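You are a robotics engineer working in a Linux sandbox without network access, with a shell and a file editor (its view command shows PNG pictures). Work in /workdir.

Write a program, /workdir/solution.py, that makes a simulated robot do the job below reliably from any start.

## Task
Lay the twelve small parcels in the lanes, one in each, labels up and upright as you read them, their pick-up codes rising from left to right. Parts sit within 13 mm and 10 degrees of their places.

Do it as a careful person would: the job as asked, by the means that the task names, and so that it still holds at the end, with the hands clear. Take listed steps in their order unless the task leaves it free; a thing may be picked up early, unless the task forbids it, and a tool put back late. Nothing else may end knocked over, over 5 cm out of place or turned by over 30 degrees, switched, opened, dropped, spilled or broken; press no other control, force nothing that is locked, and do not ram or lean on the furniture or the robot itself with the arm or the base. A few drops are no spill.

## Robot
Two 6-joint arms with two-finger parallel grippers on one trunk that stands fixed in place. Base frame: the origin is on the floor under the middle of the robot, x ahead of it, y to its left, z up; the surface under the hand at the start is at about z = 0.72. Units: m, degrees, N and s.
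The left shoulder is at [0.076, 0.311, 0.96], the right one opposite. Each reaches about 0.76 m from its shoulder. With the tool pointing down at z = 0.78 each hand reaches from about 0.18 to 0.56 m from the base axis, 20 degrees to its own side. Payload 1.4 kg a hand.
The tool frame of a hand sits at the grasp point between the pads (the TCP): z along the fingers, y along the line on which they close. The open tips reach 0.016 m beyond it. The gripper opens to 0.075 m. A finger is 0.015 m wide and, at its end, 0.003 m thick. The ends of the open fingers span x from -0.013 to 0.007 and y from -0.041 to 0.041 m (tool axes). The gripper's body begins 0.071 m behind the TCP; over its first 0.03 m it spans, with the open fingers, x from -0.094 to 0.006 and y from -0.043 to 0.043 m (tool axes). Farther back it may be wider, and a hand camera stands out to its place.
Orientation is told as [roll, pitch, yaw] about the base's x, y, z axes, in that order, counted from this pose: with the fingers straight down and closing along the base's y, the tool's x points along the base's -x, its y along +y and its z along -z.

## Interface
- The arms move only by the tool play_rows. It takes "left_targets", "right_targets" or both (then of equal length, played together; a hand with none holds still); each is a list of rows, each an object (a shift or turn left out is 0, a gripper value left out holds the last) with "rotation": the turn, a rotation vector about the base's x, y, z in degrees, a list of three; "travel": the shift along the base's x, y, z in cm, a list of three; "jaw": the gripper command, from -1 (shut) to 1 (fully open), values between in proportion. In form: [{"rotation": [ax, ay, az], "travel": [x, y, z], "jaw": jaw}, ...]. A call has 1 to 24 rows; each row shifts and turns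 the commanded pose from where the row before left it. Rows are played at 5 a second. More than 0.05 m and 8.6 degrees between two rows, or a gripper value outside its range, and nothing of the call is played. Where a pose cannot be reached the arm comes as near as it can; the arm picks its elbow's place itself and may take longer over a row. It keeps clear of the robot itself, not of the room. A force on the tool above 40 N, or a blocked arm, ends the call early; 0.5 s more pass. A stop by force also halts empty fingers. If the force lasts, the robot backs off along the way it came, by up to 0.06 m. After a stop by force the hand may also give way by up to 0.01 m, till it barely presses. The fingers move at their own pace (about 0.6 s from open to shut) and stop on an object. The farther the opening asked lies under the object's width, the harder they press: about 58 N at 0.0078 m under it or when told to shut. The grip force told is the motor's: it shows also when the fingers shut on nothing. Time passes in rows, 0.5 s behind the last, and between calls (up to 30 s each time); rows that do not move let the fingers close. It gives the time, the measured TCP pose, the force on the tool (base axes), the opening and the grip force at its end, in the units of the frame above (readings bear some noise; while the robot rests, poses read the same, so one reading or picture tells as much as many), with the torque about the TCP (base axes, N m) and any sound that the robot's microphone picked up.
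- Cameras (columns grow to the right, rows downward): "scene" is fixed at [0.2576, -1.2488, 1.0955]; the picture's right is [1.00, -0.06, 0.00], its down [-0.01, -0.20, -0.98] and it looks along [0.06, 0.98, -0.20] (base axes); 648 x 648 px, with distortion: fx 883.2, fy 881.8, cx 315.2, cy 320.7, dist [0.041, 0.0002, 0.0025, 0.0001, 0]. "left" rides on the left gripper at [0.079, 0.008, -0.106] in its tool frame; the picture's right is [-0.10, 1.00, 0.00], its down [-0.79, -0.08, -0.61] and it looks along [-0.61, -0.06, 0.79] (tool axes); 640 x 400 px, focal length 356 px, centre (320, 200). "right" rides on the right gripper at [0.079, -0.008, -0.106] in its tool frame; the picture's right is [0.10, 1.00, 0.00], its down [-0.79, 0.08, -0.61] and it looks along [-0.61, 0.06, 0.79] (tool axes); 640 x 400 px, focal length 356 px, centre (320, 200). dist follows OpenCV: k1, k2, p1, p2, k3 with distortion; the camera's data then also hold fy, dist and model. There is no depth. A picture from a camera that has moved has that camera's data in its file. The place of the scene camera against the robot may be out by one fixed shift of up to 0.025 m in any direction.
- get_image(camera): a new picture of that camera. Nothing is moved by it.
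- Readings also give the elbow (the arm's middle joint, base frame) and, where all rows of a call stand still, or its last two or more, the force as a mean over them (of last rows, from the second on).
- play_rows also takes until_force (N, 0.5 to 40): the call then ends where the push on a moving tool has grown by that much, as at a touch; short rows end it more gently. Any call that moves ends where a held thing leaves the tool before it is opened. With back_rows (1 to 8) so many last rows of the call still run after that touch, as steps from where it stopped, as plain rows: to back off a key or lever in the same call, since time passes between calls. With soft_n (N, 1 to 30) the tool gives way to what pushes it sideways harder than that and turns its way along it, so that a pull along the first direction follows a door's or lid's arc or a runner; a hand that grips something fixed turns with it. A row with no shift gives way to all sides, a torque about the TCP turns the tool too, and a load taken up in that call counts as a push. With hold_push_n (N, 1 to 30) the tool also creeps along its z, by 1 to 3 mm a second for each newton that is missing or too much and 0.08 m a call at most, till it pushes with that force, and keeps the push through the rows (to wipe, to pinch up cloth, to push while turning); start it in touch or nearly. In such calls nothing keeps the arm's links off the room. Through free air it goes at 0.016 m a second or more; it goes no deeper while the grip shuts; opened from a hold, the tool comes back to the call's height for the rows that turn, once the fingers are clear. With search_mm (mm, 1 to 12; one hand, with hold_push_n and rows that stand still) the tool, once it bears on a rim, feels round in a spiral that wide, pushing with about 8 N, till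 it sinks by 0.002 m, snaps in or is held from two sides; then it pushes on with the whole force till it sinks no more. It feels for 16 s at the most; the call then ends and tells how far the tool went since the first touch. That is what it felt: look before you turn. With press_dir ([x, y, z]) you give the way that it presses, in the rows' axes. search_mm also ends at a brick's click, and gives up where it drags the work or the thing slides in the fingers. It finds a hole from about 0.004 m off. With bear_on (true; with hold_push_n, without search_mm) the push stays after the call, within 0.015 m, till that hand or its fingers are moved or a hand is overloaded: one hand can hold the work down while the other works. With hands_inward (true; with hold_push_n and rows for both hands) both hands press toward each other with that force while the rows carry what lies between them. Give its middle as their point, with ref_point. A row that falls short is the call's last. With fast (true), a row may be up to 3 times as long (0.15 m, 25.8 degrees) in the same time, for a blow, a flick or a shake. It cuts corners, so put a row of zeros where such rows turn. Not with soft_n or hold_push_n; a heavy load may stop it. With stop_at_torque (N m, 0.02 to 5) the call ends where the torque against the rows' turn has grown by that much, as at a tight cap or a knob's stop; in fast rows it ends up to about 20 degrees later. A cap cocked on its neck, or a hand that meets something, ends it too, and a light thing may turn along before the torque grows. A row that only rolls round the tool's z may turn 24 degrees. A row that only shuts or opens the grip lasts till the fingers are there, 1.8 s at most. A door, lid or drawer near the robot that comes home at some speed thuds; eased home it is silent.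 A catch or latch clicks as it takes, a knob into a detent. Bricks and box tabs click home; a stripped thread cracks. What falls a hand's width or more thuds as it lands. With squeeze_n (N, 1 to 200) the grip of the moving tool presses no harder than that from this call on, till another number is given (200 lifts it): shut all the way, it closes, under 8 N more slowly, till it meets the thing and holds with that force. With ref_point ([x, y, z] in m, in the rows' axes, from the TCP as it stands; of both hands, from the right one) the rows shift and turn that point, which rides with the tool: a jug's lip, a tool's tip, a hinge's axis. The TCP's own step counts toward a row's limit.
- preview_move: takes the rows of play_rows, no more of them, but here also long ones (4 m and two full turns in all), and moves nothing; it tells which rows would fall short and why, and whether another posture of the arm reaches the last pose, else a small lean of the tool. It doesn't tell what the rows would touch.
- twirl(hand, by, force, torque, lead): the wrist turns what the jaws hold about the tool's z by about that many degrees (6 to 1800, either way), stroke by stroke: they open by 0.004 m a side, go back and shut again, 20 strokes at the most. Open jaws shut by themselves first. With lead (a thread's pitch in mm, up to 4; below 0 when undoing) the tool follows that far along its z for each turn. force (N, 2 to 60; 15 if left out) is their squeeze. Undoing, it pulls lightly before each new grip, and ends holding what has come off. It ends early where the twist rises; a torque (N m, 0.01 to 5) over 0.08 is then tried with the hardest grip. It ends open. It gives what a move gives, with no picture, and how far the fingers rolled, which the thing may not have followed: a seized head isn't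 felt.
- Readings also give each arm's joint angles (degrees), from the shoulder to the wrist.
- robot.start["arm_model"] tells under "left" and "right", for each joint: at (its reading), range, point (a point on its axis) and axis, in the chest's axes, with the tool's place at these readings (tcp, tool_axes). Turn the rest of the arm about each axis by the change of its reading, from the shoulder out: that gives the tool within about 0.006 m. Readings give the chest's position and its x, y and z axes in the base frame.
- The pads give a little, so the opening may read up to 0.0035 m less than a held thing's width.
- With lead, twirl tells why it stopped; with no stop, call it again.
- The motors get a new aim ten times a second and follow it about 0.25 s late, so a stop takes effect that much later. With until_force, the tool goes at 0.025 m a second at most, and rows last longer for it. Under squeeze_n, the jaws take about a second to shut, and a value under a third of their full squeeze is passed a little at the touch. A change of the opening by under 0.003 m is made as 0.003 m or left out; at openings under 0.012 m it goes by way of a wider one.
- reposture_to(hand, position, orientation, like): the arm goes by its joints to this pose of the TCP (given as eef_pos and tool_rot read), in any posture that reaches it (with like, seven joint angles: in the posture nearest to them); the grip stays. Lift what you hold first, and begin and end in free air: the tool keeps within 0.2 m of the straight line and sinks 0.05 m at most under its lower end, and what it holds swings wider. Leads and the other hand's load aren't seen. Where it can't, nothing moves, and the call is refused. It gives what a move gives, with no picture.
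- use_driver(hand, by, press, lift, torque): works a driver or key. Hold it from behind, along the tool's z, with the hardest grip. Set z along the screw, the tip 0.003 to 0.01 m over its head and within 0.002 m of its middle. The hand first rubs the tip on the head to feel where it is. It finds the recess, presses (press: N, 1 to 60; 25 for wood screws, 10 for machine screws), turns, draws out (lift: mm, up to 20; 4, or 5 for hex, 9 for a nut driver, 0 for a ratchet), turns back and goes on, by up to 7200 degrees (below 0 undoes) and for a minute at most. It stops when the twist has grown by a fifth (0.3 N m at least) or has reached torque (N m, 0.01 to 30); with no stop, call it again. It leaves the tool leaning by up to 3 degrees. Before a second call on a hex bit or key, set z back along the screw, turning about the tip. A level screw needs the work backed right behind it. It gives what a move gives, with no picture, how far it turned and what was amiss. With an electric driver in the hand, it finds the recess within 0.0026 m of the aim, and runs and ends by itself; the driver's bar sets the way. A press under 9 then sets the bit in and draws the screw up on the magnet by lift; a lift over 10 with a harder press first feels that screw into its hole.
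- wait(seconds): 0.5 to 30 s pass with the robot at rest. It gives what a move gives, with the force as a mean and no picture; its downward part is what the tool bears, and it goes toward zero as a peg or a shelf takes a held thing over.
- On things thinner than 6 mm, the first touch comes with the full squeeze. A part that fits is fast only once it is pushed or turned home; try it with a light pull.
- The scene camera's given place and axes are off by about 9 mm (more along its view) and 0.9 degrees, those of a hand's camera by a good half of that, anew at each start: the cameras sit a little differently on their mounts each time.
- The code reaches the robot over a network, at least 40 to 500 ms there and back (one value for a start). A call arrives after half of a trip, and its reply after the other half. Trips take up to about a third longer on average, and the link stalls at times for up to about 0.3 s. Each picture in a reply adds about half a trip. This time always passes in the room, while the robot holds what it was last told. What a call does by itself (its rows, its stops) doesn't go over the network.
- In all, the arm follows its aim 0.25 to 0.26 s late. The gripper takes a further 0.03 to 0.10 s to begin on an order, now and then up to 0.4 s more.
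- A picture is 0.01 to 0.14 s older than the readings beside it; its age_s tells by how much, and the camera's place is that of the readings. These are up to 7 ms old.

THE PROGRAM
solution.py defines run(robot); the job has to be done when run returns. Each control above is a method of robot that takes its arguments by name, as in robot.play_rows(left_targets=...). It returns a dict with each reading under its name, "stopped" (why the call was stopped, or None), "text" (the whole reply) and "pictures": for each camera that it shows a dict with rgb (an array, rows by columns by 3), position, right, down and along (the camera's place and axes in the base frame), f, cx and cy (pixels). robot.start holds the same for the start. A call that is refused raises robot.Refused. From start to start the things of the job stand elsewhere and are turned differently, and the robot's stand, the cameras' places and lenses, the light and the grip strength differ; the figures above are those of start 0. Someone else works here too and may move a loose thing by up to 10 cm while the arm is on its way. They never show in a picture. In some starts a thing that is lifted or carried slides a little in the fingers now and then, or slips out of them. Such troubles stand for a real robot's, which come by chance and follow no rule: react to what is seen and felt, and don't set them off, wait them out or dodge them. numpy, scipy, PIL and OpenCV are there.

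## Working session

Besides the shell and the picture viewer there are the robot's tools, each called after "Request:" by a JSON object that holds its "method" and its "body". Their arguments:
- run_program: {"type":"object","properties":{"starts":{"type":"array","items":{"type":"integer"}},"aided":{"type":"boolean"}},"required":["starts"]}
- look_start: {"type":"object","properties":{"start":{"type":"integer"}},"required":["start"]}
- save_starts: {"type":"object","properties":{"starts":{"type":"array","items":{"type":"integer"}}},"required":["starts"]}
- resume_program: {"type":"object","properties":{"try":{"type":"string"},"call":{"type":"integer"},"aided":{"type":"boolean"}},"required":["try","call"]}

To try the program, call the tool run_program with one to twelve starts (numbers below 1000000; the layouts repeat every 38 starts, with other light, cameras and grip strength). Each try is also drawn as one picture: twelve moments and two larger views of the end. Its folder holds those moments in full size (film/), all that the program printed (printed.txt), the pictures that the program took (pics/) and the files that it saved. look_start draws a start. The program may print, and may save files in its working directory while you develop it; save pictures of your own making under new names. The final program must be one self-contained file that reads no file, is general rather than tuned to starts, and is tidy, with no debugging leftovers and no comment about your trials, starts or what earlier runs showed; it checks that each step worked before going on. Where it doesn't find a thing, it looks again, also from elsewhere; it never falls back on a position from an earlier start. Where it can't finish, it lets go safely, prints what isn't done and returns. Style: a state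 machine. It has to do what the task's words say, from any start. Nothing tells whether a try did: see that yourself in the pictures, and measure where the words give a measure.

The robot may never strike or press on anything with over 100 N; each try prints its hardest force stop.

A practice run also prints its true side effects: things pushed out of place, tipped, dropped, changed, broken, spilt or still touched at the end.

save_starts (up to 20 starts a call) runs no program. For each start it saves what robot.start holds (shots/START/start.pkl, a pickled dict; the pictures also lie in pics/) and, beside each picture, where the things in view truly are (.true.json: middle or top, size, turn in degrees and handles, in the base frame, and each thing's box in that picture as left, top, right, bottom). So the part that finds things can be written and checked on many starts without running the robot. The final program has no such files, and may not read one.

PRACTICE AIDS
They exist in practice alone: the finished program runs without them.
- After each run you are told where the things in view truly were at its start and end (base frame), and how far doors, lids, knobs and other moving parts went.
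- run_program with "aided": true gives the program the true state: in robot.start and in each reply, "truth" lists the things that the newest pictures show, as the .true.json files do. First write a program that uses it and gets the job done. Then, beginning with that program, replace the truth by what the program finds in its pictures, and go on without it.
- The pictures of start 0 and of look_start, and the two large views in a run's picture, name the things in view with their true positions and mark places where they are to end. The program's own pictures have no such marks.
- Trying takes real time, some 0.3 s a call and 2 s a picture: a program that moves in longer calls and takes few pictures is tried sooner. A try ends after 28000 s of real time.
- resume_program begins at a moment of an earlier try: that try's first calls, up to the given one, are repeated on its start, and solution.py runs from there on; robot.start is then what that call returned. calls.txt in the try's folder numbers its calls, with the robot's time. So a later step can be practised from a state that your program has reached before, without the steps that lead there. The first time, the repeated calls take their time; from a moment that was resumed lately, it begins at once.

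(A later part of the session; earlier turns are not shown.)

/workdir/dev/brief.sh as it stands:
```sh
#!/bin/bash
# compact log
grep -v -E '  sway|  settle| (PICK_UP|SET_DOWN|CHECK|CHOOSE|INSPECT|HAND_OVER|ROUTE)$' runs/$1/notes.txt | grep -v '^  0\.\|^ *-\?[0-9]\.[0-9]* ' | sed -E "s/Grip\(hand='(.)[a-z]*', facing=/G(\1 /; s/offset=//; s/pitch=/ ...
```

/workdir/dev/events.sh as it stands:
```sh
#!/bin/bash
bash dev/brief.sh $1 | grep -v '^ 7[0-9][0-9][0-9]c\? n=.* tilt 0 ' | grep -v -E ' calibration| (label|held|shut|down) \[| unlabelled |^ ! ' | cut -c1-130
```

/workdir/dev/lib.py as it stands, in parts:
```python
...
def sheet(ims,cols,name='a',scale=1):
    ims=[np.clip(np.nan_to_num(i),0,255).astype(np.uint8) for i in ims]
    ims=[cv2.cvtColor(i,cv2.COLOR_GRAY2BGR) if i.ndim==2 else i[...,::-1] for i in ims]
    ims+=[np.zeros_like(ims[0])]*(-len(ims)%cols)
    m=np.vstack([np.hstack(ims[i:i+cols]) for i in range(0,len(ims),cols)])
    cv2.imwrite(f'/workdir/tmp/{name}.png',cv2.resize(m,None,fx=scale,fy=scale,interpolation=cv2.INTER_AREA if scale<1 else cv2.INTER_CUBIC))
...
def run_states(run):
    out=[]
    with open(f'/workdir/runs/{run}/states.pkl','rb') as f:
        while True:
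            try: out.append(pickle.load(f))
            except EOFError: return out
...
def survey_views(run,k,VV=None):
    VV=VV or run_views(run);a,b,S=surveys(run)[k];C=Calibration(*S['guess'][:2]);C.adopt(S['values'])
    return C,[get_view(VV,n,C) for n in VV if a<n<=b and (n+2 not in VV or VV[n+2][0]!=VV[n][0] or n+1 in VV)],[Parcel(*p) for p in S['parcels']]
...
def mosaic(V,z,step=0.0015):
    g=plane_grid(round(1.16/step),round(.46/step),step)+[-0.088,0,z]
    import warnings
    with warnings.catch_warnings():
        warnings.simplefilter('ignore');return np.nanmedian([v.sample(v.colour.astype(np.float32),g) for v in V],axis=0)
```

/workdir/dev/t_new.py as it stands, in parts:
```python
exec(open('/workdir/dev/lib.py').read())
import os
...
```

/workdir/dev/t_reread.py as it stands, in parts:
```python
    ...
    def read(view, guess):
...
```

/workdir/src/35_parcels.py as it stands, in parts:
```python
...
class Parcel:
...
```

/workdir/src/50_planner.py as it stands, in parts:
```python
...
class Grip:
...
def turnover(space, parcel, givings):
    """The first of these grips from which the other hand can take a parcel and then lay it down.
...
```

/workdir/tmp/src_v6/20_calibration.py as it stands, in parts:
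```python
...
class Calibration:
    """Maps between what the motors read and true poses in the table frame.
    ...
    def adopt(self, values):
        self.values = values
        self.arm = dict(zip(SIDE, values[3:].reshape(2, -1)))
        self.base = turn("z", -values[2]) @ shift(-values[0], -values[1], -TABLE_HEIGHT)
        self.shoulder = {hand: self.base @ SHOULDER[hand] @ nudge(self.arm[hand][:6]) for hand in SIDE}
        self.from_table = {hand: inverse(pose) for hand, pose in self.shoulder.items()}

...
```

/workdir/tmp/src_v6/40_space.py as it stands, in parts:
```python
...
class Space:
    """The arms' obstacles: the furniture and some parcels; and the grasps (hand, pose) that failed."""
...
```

Request:
{"method": "run_program", "body": {"starts": [87,88,89,90,91,92,93,94,95,96,97,98]}}

```text
start 87: the program ran to its end; ended at 1148 s after 497 calls; force stops 0; side effects: none; picture: runs/023_start87/film.png
truly, at the start (base frame, m): 
truly, at the end (base frame, m): small parcel middle [0.617, 0.394, 0.749], turned -91.0 degrees; small parcel middle [0.618, 0.321, 0.75], turned -90.0 degrees; small parcel middle [0.617, 0.252, 0.746], turned -90.0 degrees; small parcel middle [0.617, 0.179, 0.753], turned -90.0 degrees; small parcel middle [0.621, 0.106, 0.747], turned -90.0 degrees; small parcel middle [0.619, 0.035, 0.75], turned -90.0 degrees; small parcel middle [0.618, -0.037, 0.747], turned -90.0 degrees; small parcel middle [0.621, -0.108, 0.753], turned -91.0 degrees; small parcel middle [0.619, -0.18, 0.751], turned -92.0 degrees; small parcel middle [0.621, -0.255, 0.746], turned -91.0 degrees; small parcel middle [0.62, -0.325, 0.749], turned -90.0 degrees; small parcel middle [0.616, -0.397, 0.751],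 turned -89.0 degrees; door lever middle [0.239, 0.822, 1.021], turned to -0.0 degrees (shut 0.0, open 40.0)
truly, parts that move: door lever turns from 0 (shut) to 40 (open) degrees: -0 at the start, -0 to -0 on the way, -0 at the end
All parcels lie in their lanes.

start 88: the program ran to its end; ended at 1027 s after 526 calls; force stops 0; side effects: none; picture: runs/023_start88/film.png
truly, at the start (base frame, m): 
truly, at the end (base frame, m): small parcel middle [0.57, 0.394, 0.749], turned -90.0 degrees; small parcel middle [0.569, 0.322, 0.75], turned -90.0 degrees; small parcel middle [0.568, 0.25, 0.746], turned -90.0 degrees; small parcel middle [0.566, 0.178, 0.753], turned -91.0 degrees; small parcel middle [0.571, 0.106, 0.747], turned -90.0 degrees; small parcel middle [0.57, 0.033, 0.75], turned -90.0 degrees; small parcel middle [0.568, -0.038, 0.747], turned -90.0 degrees; small parcel middle [0.57, -0.109, 0.753], turned -90.0 degrees; small parcel middle [0.568, -0.18, 0.751], turned -90.0 degrees; small parcel middle [0.57, -0.251, 0.746], turned -91.0 degrees; small parcel middle [0.571, -0.325, 0.749], turned -90.0 degrees; small parcel middle [0.568, -0.395, 0.751], turned -89.0 degrees; door lever middle [0.189, 0.822, 1.021], turned to -0.0 degrees (shut 0.0, open 40.0)
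truly, parts that move: door lever turns from 0 (shut) to 40 (open) degrees: -0 at the start, -0 to -0 on the way, -0 at the end
PICK_UP ended early: stopped in row 4 (left hand): the held thing left the tool; the commanded pose is now the measured one
PICK_UP ended early: stopped in row 6 (right hand): the held thing left the tool; the commanded pose is now the measured one
All parcels lie in their lanes.

start 89: the program ran to its end; ended at 1053 s after 566 calls; force stops 0; side effects: none; picture: runs/023_start89/film.png
truly, at the start (base frame, m): 
truly, at the end (base frame, m): small parcel middle [0.618, 0.395, 0.749], turned -89.0 degrees; small parcel middle [0.621, 0.322, 0.75], turned -90.0 degrees; small parcel middle [0.618, 0.249, 0.746], turned -90.0 degrees; small parcel middle [0.618, 0.178, 0.753], turned -88.0 degrees; small parcel middle [0.622, 0.105, 0.747], turned -90.0 degrees; small parcel middle [0.621, 0.033, 0.75], turned -91.0 degrees; small parcel middle [0.62, -0.04, 0.747], turned -90.0 degrees; small parcel middle [0.619, -0.108, 0.753], turned -90.0 degrees; small parcel middle [0.618, -0.18, 0.751], turned -89.0 degrees; small parcel middle [0.618, -0.251, 0.746], turned -91.0 degrees; small parcel middle [0.619, -0.325, 0.749], turned -90.0 degrees; small parcel middle [0.617, -0.396, 0.751], turned -90.0 degrees; door lever middle [0.239, 0.822, 1.021], turned to -0.0 degrees (shut 0.0, open 40.0)
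truly, parts that move: door lever turns from 0 (shut) to 40 (open) degrees: -0 at the start, -0 to -0 on the way, -0 at the end
PICK_UP ended early: stopped in row 6 (right hand): the held thing left the tool; the commanded pose is now the measured one
PICK_UP ended early: stopped in row 5 (left hand): the held thing left the tool; the commanded pose is now the measured one
All parcels lie in their lanes.

start 90: the program ran to its end; ended at 1294 s after 684 calls; force stops 0; side effects: none; picture: runs/023_start90/film.png
truly, at the start (base frame, m): 
truly, at the end (base frame, m): small parcel middle [0.569, 0.496, 0.749], turned -89.0 degrees; small parcel middle [0.57, 0.422, 0.75], turned -90.0 degrees; small parcel middle [0.567, 0.35, 0.746], turned -90.0 degrees; small parcel middle [0.567, 0.278, 0.753], turned -90.0 degrees; small parcel middle [0.57, 0.207, 0.747], turned -90.0 degrees; small parcel middle [0.568, 0.136, 0.75], turned -89.0 degrees; small parcel middle [0.569, 0.063, 0.747], turned -90.0 degrees; small parcel middle [0.571, -0.011, 0.753], turned -90.0 degrees; small parcel middle [0.567, -0.082, 0.751], turned -91.0 degrees; small parcel middle [0.569, -0.151, 0.746], turned -91.0 degrees; small parcel middle [0.57, -0.224, 0.749], turned -90.0 degrees; small parcel middle [0.562, -0.297, 0.751], turned -91.0 degrees
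truly, parts that move: door lever turns from 0 (shut) to 40 (open) degrees: -0 at the start, -0 to -0 on the way, -0 at the end
PICK_UP ended early: stopped in row 6 (left hand): the held thing left the tool; the commanded pose is now the measured one
SET_DOWN ended early: stopped in row 7 (left hand): the held thing left the tool; the commanded pose is now the measured one
PICK_UP ended early: stopped in row 6 (right hand): the held thing left the tool; the commanded pose is now the measured one
All parcels lie in their lanes.

start 91: the program ran to its end; ended at 870 s after 476 calls; force stops 0; side effects: none; picture: runs/023_start91/film.png
truly, at the start (base frame, m): 
truly, at the end (base frame, m): small parcel middle [0.571, 0.445, 0.749], turned -90.0 degrees; small parcel middle [0.57, 0.372, 0.75], turned -90.0 degrees; small parcel middle [0.568, 0.3, 0.746], turned -90.0 degrees; small parcel middle [0.567, 0.229, 0.753], turned -90.0 degrees; small parcel middle [0.571, 0.157, 0.747], turned -90.0 degrees; small parcel middle [0.569, 0.086, 0.75], turned -92.0 degrees; small parcel middle [0.569, 0.012, 0.747], turned -90.0 degrees; small parcel middle [0.57, -0.057, 0.753], turned -90.0 degrees; small parcel middle [0.566, -0.131, 0.751], turned -91.0 degrees; small parcel middle [0.569, -0.202, 0.746], turned -90.0 degrees; small parcel middle [0.569, -0.275, 0.749], turned -90.0 degrees; small parcel middle [0.564, -0.348, 0.751], turned -89.0 degrees
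All parcels lie in their lanes.

start 92: the program ran to its end; ended at 1057 s after 596 calls; force stops 0; side effects: none; picture: runs/023_start92/film.png
truly, at the start (base frame, m): 
truly, at the end (base frame, m): small parcel middle [0.519, 0.496, 0.749], turned -89.0 degrees; small parcel middle [0.521, 0.424, 0.75], turned -90.0 degrees; small parcel middle [0.515, 0.351, 0.746], turned -90.0 degrees; small parcel middle [0.517, 0.279, 0.753], turned -91.0 degrees; small parcel middle [0.521, 0.208, 0.747], turned -90.0 degrees; small parcel middle [0.519, 0.133, 0.75], turned -91.0 degrees; small parcel middle [0.516, 0.061, 0.747], turned -90.0 degrees; small parcel middle [0.519, -0.01, 0.753], turned -89.0 degrees; small parcel middle [0.516, -0.083, 0.751], turned -90.0 degrees; small parcel middle [0.516, -0.154, 0.746], turned -91.0 degrees; small parcel middle [0.519, -0.225, 0.749], turned -91.0 degrees; small parcel middle [0.516, -0.297, 0.751], turned -89.0 degrees
PICK_UP ended early: stopped in row 5 (left hand): the held thing left the tool; the commanded pose is now the measured one
SET_DOWN ended early: stopped in row 4 (left hand): the held thing left the tool; the commanded pose is now the measured one
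PICK_UP ended early: stopped in row 6 (left hand): the held thing left the tool; the commanded pose is now the measured one
All parcels lie in their lanes.

start 93: the program ran to its end; ended at 788 s after 406 calls; force stops 0; side effects: none; picture: runs/023_start93/film.png
truly, at the start (base frame, m): 
truly, at the end (base frame, m): small parcel middle [0.52, 0.399, 0.749], turned -90.0 degrees; small parcel middle [0.52, 0.322, 0.75], turned -90.0 degrees; small parcel middle [0.517, 0.252, 0.746], turned -90.0 degrees; small parcel middle [0.515, 0.179, 0.753], turned -90.0 degrees; small parcel middle [0.521, 0.107, 0.747], turned -90.0 degrees; small parcel middle [0.517, 0.036, 0.75], turned -90.0 degrees; small parcel middle [0.516, -0.037, 0.747], turned -90.0 degrees; small parcel middle [0.522, -0.107, 0.753], turned -90.0 degrees; small parcel middle [0.516, -0.181, 0.751], turned -91.0 degrees; small parcel middle [0.52, -0.253, 0.746], turned -91.0 degrees; small parcel middle [0.52, -0.324, 0.749], turned -90.0 degrees; small parcel middle [0.516, -0.396, 0.751], turned -91.0 degrees; door lever middle [0.139, 0.822, 1.021], turned to -0.0 degrees (shut 0.0, open 40.0)
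truly, parts that move: door lever turns from 0 (shut) to 40 (open) degrees: -0 at the start, -0 to -0 on the way, -0 at the end
All parcels lie in their lanes.

start 94: the program ran to its end; ended at 980 s after 507 calls; force stops 0; side effects: none; picture: runs/023_start94/film.png
truly, at the start (base frame, m): 
truly, at the end (base frame, m): small parcel middle [0.621, 0.493, 0.749], turned -90.0 degrees; small parcel middle [0.622, 0.422, 0.75], turned -90.0 degrees; small parcel middle [0.618, 0.35, 0.746], turned -90.0 degrees; small parcel middle [0.618, 0.279, 0.753], turned -90.0 degrees; small parcel middle [0.623, 0.207, 0.747], turned -90.0 degrees; small parcel middle [0.62, 0.134, 0.75], turned -90.0 degrees; small parcel middle [0.619, 0.06, 0.747], turned -91.0 degrees; small parcel middle [0.621, -0.009, 0.753], turned -91.0 degrees; small parcel middle [0.616, -0.083, 0.751], turned -92.0 degrees; small parcel middle [0.616, -0.152, 0.746], turned -90.0 degrees; small parcel middle [0.619, -0.225, 0.749], turned -90.0 degrees; small parcel middle [0.613, -0.298, 0.751], turned -87.0 degrees
All parcels lie in their lanes.

start 95: the program ran to its end; ended at 747 s after 387 calls; force stops 0; side effects: none; picture: runs/023_start95/film.png
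truly, at the start (base frame, m): 
truly, at the end (base frame, m): small parcel middle [0.519, 0.445, 0.749], turned -90.0 degrees; small parcel middle [0.52, 0.372, 0.75], turned -90.0 degrees; small parcel middle [0.517, 0.3, 0.746], turned -90.0 degrees; small parcel middle [0.516, 0.229, 0.753], turned -90.0 degrees; small parcel middle [0.523, 0.156, 0.747], turned -90.0 degrees; small parcel middle [0.519, 0.085, 0.75], turned -90.0 degrees; small parcel middle [0.517, 0.012, 0.747], turned -90.0 degrees; small parcel middle [0.521, -0.06, 0.753], turned -90.0 degrees; small parcel middle [0.516, -0.132, 0.751], turned -90.0 degrees; small parcel middle [0.518, -0.205, 0.746], turned -89.0 degrees; small parcel middle [0.519, -0.275, 0.749], turned -90.0 degrees; small parcel middle [0.516, -0.347, 0.751], turned -90.0 degrees
All parcels lie in their lanes.

start 96: the program ran to its end; ended at 1140 s after 580 calls; force stops 0; side effects: none; picture: runs/023_start96/film.png
truly, at the start (base frame, m): 
truly, at the end (base frame, m): small parcel middle [0.567, 0.345, 0.749], turned -90.0 degrees; small parcel middle [0.568, 0.273, 0.75], turned -90.0 degrees; small parcel middle [0.568, 0.199, 0.746], turned -91.0 degrees; small parcel middle [0.565, 0.126, 0.753], turned -90.0 degrees; small parcel middle [0.572, 0.056, 0.747], turned -90.0 degrees; small parcel middle [0.568, -0.017, 0.75], turned -90.0 degrees; small parcel middle [0.566, -0.087, 0.747], turned -90.0 degrees; small parcel middle [0.57, -0.158, 0.753], turned -90.0 degrees; small parcel middle [0.566, -0.232, 0.751], turned -90.0 degrees; small parcel middle [0.568, -0.303, 0.746], turned -90.0 degrees; small parcel middle [0.569, -0.373, 0.749], turned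 -90.0 degrees; small parcel middle [0.566, -0.447, 0.751], turned -90.0 degrees
PICK_UP ended early: stopped in row 6 (right hand): the held thing left the tool; the commanded pose is now the measured one
SET_DOWN ended early: stopped in row 7 (left hand): the held thing left the tool; the commanded pose is now the measured one
All parcels lie in their lanes.

start 97: the program ran to its end; ended at 1173 s after 622 calls; force stops 0; side effects: none; picture: runs/023_start97/film.png
truly, at the start (base frame, m): 
truly, at the end (base frame, m): small parcel middle [0.518, 0.444, 0.749], turned -89.0 degrees; small parcel middle [0.521, 0.373, 0.75], turned -90.0 degrees; small parcel middle [0.517, 0.299, 0.746], turned -90.0 degrees; small parcel middle [0.514, 0.228, 0.753], turned -90.0 degrees; small parcel middle [0.521, 0.156, 0.747], turned -90.0 degrees; small parcel middle [0.515, 0.084, 0.75], turned -90.0 degrees; small parcel middle [0.515, 0.013, 0.747], turned -90.0 degrees; small parcel middle [0.521, -0.059, 0.753], turned -90.0 degrees; small parcel middle [0.519, -0.132, 0.751], turned -92.0 degrees; small parcel middle [0.518, -0.201, 0.746], turned -90.0 degrees; small parcel middle [0.519, -0.275, 0.749], turned -90.0 degrees; small parcel middle [0.516, -0.347, 0.751], turned -89.0 degrees
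SET_DOWN ended early: stopped in row 7 (right hand): the held thing left the tool; the commanded pose is now the measured one
PICK_UP ended early: stopped in row 6 (left hand): the held thing left the tool; the commanded pose is now the measured one
SET_DOWN ended early: stopped in row 12 (left hand): the held thing left the tool; the commanded pose is now the measured one
All parcels lie in their lanes.

start 98: the program ran to its end; ended at 950 s after 536 calls; force stops 0; side effects: none; picture: runs/023_start98/film.png
truly, at the start (base frame, m): 
truly, at the end (base frame, m): small parcel middle [0.616, 0.129, 0.753], turned -91.0 degrees; small parcel middle [0.621, 0.057, 0.747], turned -90.0 degrees; small parcel middle [0.619, -0.017, 0.75], turned -90.0 degrees; small parcel middle [0.619, -0.087, 0.747], turned -90.0 degrees; small parcel middle [0.62, -0.158, 0.753], turned -90.0 degrees; small parcel middle [0.619, -0.231, 0.751], turned -90.0 degrees; small parcel middle [0.619, -0.302, 0.746], turned -90.0 degrees; small parcel middle [0.622, -0.375, 0.749], turned -90.0 degrees; small parcel middle [0.617, -0.446, 0.751], turned -91.0 degrees; door lever middle [0.239, 0.772, 1.021], turned to -0.0 degrees (shut 0.0, open 40.0)
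truly, parts that move: door lever turns from 0 (shut) to 40 (open) degrees: -0 at the start, -0 to -0 on the way, -0 at the end
PICK_UP ended early: stopped in row 5 (left hand): the held thing left the tool; the commanded pose is now the measured one
PICK_UP ended early: stopped in row 6 (left hand): the held thing left the tool; the commanded pose is now the measured one
All parcels lie in their lanes.
```

```bash
cd /workdir && export OMP_NUM_THREADS=1 && cat > dev/ends.py <<'E'
exec(open('/workdir/dev/lib.py').read())
ims=[]
for run in sys.argv[1:]:
    C,V,P=survey_views(run,-1);m=np.ascontiguousarray(np.clip(np.nan_to_num(mosaic(V,.047,.001))*1.2,0,255).astype(np.uint8))[30:260,100:1060].copy()
    cv2.putText(m,run[4:],(5,222),0,.6,(255,255,0),2);ims.append(m)
sheet(ims,2 if len(ims)>4 else 1)
E
python dev/ends.py 023_start98 023_start97 023_start90; for s in 87 88 89 90 91 92 93 94 95 96 97 98; do echo "== $s"; bash dev/events.sh 023_start$s | grep -E 'RECOVER|jam|missed|label False|read \[\]|tilt [1-9][0-9]? |parcels (1[01]|[0-9]) |^ \? ' | tr '\n' ';' | cut -c1-900; echo; done
```

```text
== 87
 110 636 292.6 label False; 112 642 296.7 label False;

== 88
 210 930 451.1 RECOVER; 307 1127 623.8 RECOVER;

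== 89
 117 529 245.5 RECOVER; 393 1240 759.6 RECOVER;

== 90
 163 832 368.1 label False; 167 839 372.0 label False; 257 1065 549.2 RECOVER; 317 1193 646.8 RECOVER; 318 1198 650.3 RECOVER; 7021c n=3 [-22.5 297.7 37.8] yaw -9.4 tilt 5 [116. 50.7 34.2]; 486 1677 947.4 RECOVER;

== 91
 252 967 500.9 label False; 254 969 503.5 label False;

== 92
 64 463 137.5 RECOVER; 289 1119 569.3 RECOVER; 390 1336 734.3 RECOVER;

== 93

== 94
 120 664 269.1 label False; 122 669 272.1 label False;

== 95

== 96
 202 926 443.6 RECOVER; 318 1200 666.5 RECOVER;

== 97
 256 999 531.0 RECOVER; 445 1440 884.8 RECOVER; 513 1639 1002.5 RECOVER;

== 98
 143 717 299.9 RECOVER; 345 1177 663.9 RECOVER;
```

View /workdir/tmp/a.png

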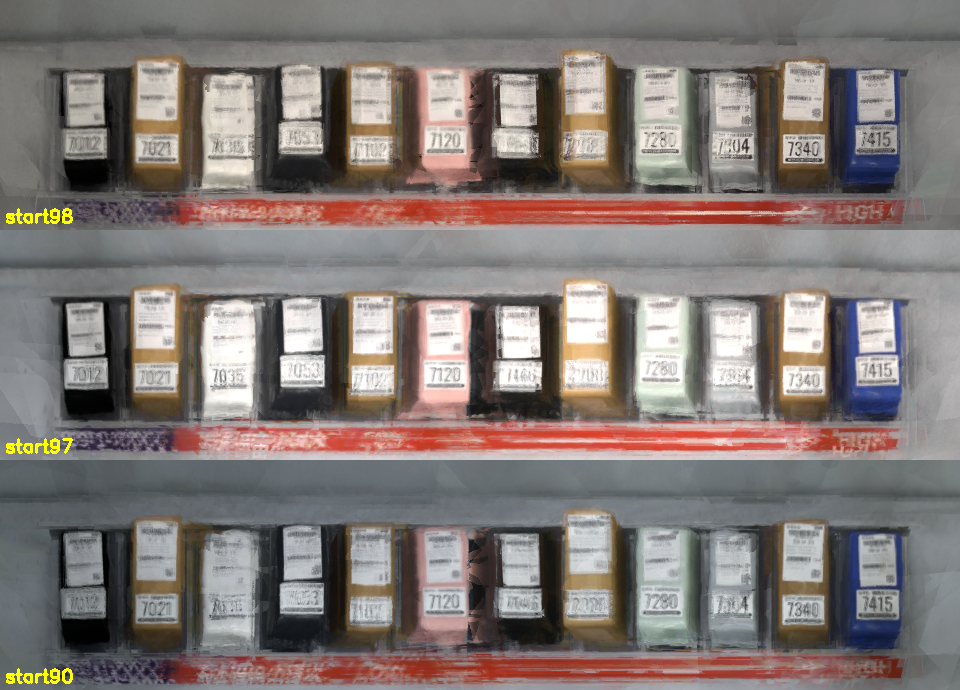

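```bash
cd /workdir && awk '($1>=308 && $1<=322) || ($1=="!" && $2>=308 && $2<=322)' runs/023_start90/notes.txt | cut -c1-200; cat dev/mischief.py dev/build.py
```

```text
 308 1169  630.9   settle [ 7.7 -1.2  5.7 -0.8 -0.3  0.4] 44.2956 [-0.1, -0.3, 0.8]
 309 1170  632.2   settle [-0.7 -0.2 -1.7 -0.1 -0.1  0.3] 43.9667 [1.5, -0.2, 0.2]
 310 1172  633.5 shut [-2.1  0.4 -3.2  0.  -0.1  0.1] 0.0497 24.3
 311 1174  635.4 SET_DOWN
 313 1183  639.9   sway [-0.  0. -0.] 99.1199
 313 1183  639.9 held False 0.0497
 314 1186  642.4   settle [ 2.1  0.3  0.5 -0.4 -0.1 -0.1] 101.5353 [0.2, 0.0, 0.0]
 315 1188  643.7   settle [-0.1 -0.1 -0.6  0.1 -0.1 -0.1] 102.0969 [0.3, -0.1, -0.6]
 316 1191  645.3   settle [10.8  1.1  4.6  0.4 -1.4 -0.3] 102.2899 [-1.1, 0.1, 2.8]
 317 1193  646.8   settle [11.7  2.3  2.3  0.5 -2.  -0.2] 102.1955 [-1.9, -1.4, 5.3]
 317 1193  646.8 down [ 7.1  2.3  9.5  0.5 -2.   0.2] [-1.9, -1.4, 5.3]
 317 1193  646.8 RECOVER
 317 1193  646.8 ROUTE
 317 1194  646.8 onward 1.8983 [-0.145 -0.072  0.   ] -105.0
 317 1194  646.8 SET_DOWN
   ! 318 stopped in row 7 (left hand): the held thing left the tool; the commanded pose is now the measured one ['stopped in row 7 (left hand): the held thing left the tool; the commanded pose is now 
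 318 1198  650.3 STOP stopped in row 7 (left hand): the held thing left the tool; the commanded pose is now the measured one
 318 1198  650.3 RECOVER
 320 1202  654.8 SURVEY

# FAULT INJECTION (practice only)
class Clumsy(Job):
    drops = 0
    def set_down(self):
        if not hasattr(self, 'rng'):
            self.rng = np.random.default_rng(int(abs(self.arms.calibration.values[1]) * 1e7) + SEED)
        rng, hand = self.rng, self.grip.hand
        if self.drops >= DROPS or self.parcel.code is None or rng.random() > 0.35:
            return super().set_down()
        for _ in range(300):
            roll = rng.choice([0, 1], p=[PLAIN, 1 - PLAIN]) * rng.uniform(50, 120) * -SIDE[hand]
            pose = shift(rng.uniform(-0.2, 0.0), rng.uniform(-0.42, 0.42), rng.uniform(0.115, 0.16)) @ turn("z", rng.uniform(-70, 70)) @ turn("x", roll) @ turn("y", self.grip.pitch)
            turning, clearance = self.space().room(hand, pose[None], WIDEST)
            if turning[0] > 4 and clearance[0] > 0.02 and SIDE[hand] * (pose[1, 3] - self.arms.calibration.base[1, 3]) > -0.1: break
        else:
            return super().set_down()
        self.drops += 1
        self.go(hand, pose)
        self.arms.set_gap(hand, WIDEST)
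        if roll: self.arms.move(hand, line(pose, shift(z=0.03) @ pose @ shift(z=0.06)))
        note(self, 'MISCHIEF', self.parcel.code, pose[:3, 3] * 1e3, roll)
        self.aim = None
        return State.RECOVER
def run(robot):
    Clumsy(_Spy(robot)).run()
import glob,sys,re
src='\n\n'.join(open(f).read().strip('\n')+'\n' for f in sorted(glob.glob('/workdir/src/[0-9]*.py')))
src=src.replace('"""\n\n\nimport','"""\n\nimport')
if 'final' in sys.argv:
    src=re.sub(r'(?m)^ *note\(.*\n','',src)
else: src+=open('/workdir/dev/debug.py').read()
if 'mischief' in sys.argv:
    src+='\nSEED, DROPS, PLAIN = %s\n'%sys.argv[-1]+open('/workdir/dev/mischief.py').read()
if 'flip' in sys.argv:
    src+='\nSEED = %s\n'%sys.argv[-1]+open('/workdir/dev/flipper.py').read()
open('/workdir/solution.py','w').write(src);compile(src,'s','exec');print(len(src.split('\n')),'lines')
```

```bash
cd /workdir && export OMP_NUM_THREADS=1 && cat > dev/t_meet.py <<'E'
exec(open('/workdir/dev/lib.py').read())
import os
if os.environ.get('X'): exec(open('/workdir/tmp/'+os.environ['X']).read())
for run in sorted(glob.glob('/workdir/runs/02[13]_*')):
    run=run.split('/')[-1];out=[]
    for s in run_states(run):
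        if s['state']=='HAND_OVER':
            C=Calibration(*s['guess'][:2]);C.adopt(s['values']);P=[Parcel(*p) for p in s['parcels']];p=P[s['chosen']];g=Grip(*s['grip'])
            plan=turnover(Space(C,P),p,[g])
            if plan is None: out.append('none');continue
            m=plan[2][0]@s['hold'];out.append('%s %s f%d p%d/%d'%(np.round(m[:3,3]*1e3),g.hand[0],g.facing,g.pitch,plan[1].pitch))
    print(run,np.round(C.values[:2],2),' | '.join(out))
E
python dev/t_meet.py
```

```text
021_start111 [0.46 0.05] [ -40. -119.  250.] l f180 p0/-18 | [ -40. -120.  250.] l f0 p0/-18 | [-100. -180.  110.] l f0 p0/-18
021_start76 [0.57 0.04] [ -39. -150.  210.] l f0 p-10/-18 | [ -39. -148.  210.] l f0 p-10/-18
021_start77 [0.52 0.04] [ -41. -119.  230.] l f180 p0/-18 | [ -39. -118.  230.] l f180 p0/-18
021_start78 [0.57 0.01] [-40. -88. 150.] l f0 p0/-18 | [-40.  58. 190.] r f180 p0/-18
021_start79 [0.57 0.05] [ -39. -120.  170.] l f0 p0/-18 | [ -41. -120.  170.] l f180 p-10/-18
021_start80 [ 0.49 -0.05] [-39.  34. 230.] l f0 p-10/-18 | [-42. -29. 230.] l f0 p0/-18
021_start81 [0.53 0.05] [-40.  -0. 190.] l f0 p-10/-18 | [ -39. -118.  210.] l f0 p0/-18
021_start82 [ 0.61 -0.  ] [-39.  29. 130.] r f0 p-10/-18 | [-41. -91. 150.] l f180 p-10/-18
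021_start83 [0.56 0.05] [ -40. -118.  190.] l f0 p-10/-18 | [ -40. -120.  190.] l f0 p-10/-18
021_start84 [0.62 0.05] [-60.  30. 130.] r f0 p-10/-18 | [ -81. -150.  150.] l f0 p-10/-18 | [-82. -90. 150.] r f0 p-10/-18
021_start85 [ 0.63 -0.01] [-101.  -60.  150.] l f180 p-10/-18 | [-80.  87. 150.] r f0 p0/-18
021_start86 [0.46 0.1 ] [ -39. -178.  250.] l f180 p0/-18 | [-141. -182.  270.] l f0 p12/-18
023_start87 [0.61 0.01] [-81. -90. 150.] l f0 p-10/-18 | [-59.  59. 170.] r f180 p0/-18
023_start88 [ 0.57 -0.01] [-39. -58. 190.] l f0 p-10/-18 | [-41. -59. 190.] l f0 p-10/-18
023_start89 [ 0.62 -0.  ] [-39.  26. 130.] r f180 p-10/-18 | [-81.  30. 130.] l f0 p-10/-18
023_start90 [0.57 0.1 ] [ -42. -179.  130.] l f0 p-10/-18 | [ -40. -178.  130.] l f0 p0/-18
023_start91 [0.56 0.05] [ -39. -116.  190.] l f0 p-10/-18 | [ -41. -149.  150.] l f0 p0/-18
023_start92 [0.53 0.11] [ -41. -180.  170.] l f0 p-10/-18 | [ -40. -180.  170.] l f0 p0/-18
023_start93 [0.52 0.  ] [-40. -57. 210.] l f0 p-10/-18 | [-40. -59. 210.] l f0 p0/-18
023_start94 [0.63 0.11] [ -81. -178.  130.] l f180 p-10/-26 | [-119. -177.  130.] l f0 p-10/-18
023_start95 [0.53 0.05] [ -40. -119.  210.] l f0 p-10/-18 | [ -39. -118.  210.] l f0 p-10/-18
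023_start96 [ 0.58 -0.05] [-39. -28. 150.] l f0 p0/-18 | [-39.  88. 150.] r f0 p0/-18
023_start97 [0.52 0.04] [ -39. -120.  230.] l f180 p-10/-18 | [ -40. -121.  230.] l f0 p-10/-18
023_start98 [ 0.62 -0.05] [-80.  89. 150.] r f0 p0/-18 | [-41.  60. 130.] l f0 p-10/-18
```

```bash
cd /workdir && ls && cp -r src tmp/src_v7 && wc -l src/*.py && cat dev/build.py
```

```text
dev
notes.txt
pics
runs
shots
solution.py
src
start0
tmp
    17 src/00_head.py
   150 src/10_geometry.py
   333 src/20_calibration.py
   260 src/30_labels.py
   299 src/35_parcels.py
   125 src/40_space.py
   151 src/45_arms.py
   270 src/50_planner.py
   553 src/60_job.py
  2158 total
import glob,sys,re
src='\n\n'.join(open(f).read().strip('\n')+'\n' for f in sorted(glob.glob('/workdir/src/[0-9]*.py')))
src=src.replace('"""\n\n\nimport','"""\n\nimport')
if 'final' in sys.argv:
    src=re.sub(r'(?m)^ *note\(.*\n','',src)
else: src+=open('/workdir/dev/debug.py').read()
if 'mischief' in sys.argv:
    src+='\nSEED, DROPS, PLAIN = %s\n'%sys.argv[-1]+open('/workdir/dev/mischief.py').read()
if 'flip' in sys.argv:
    src+='\nSEED = %s\n'%sys.argv[-1]+open('/workdir/dev/flipper.py').read()
open('/workdir/solution.py','w').write(src);compile(src,'s','exec');print(len(src.split('\n')),'lines')
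```

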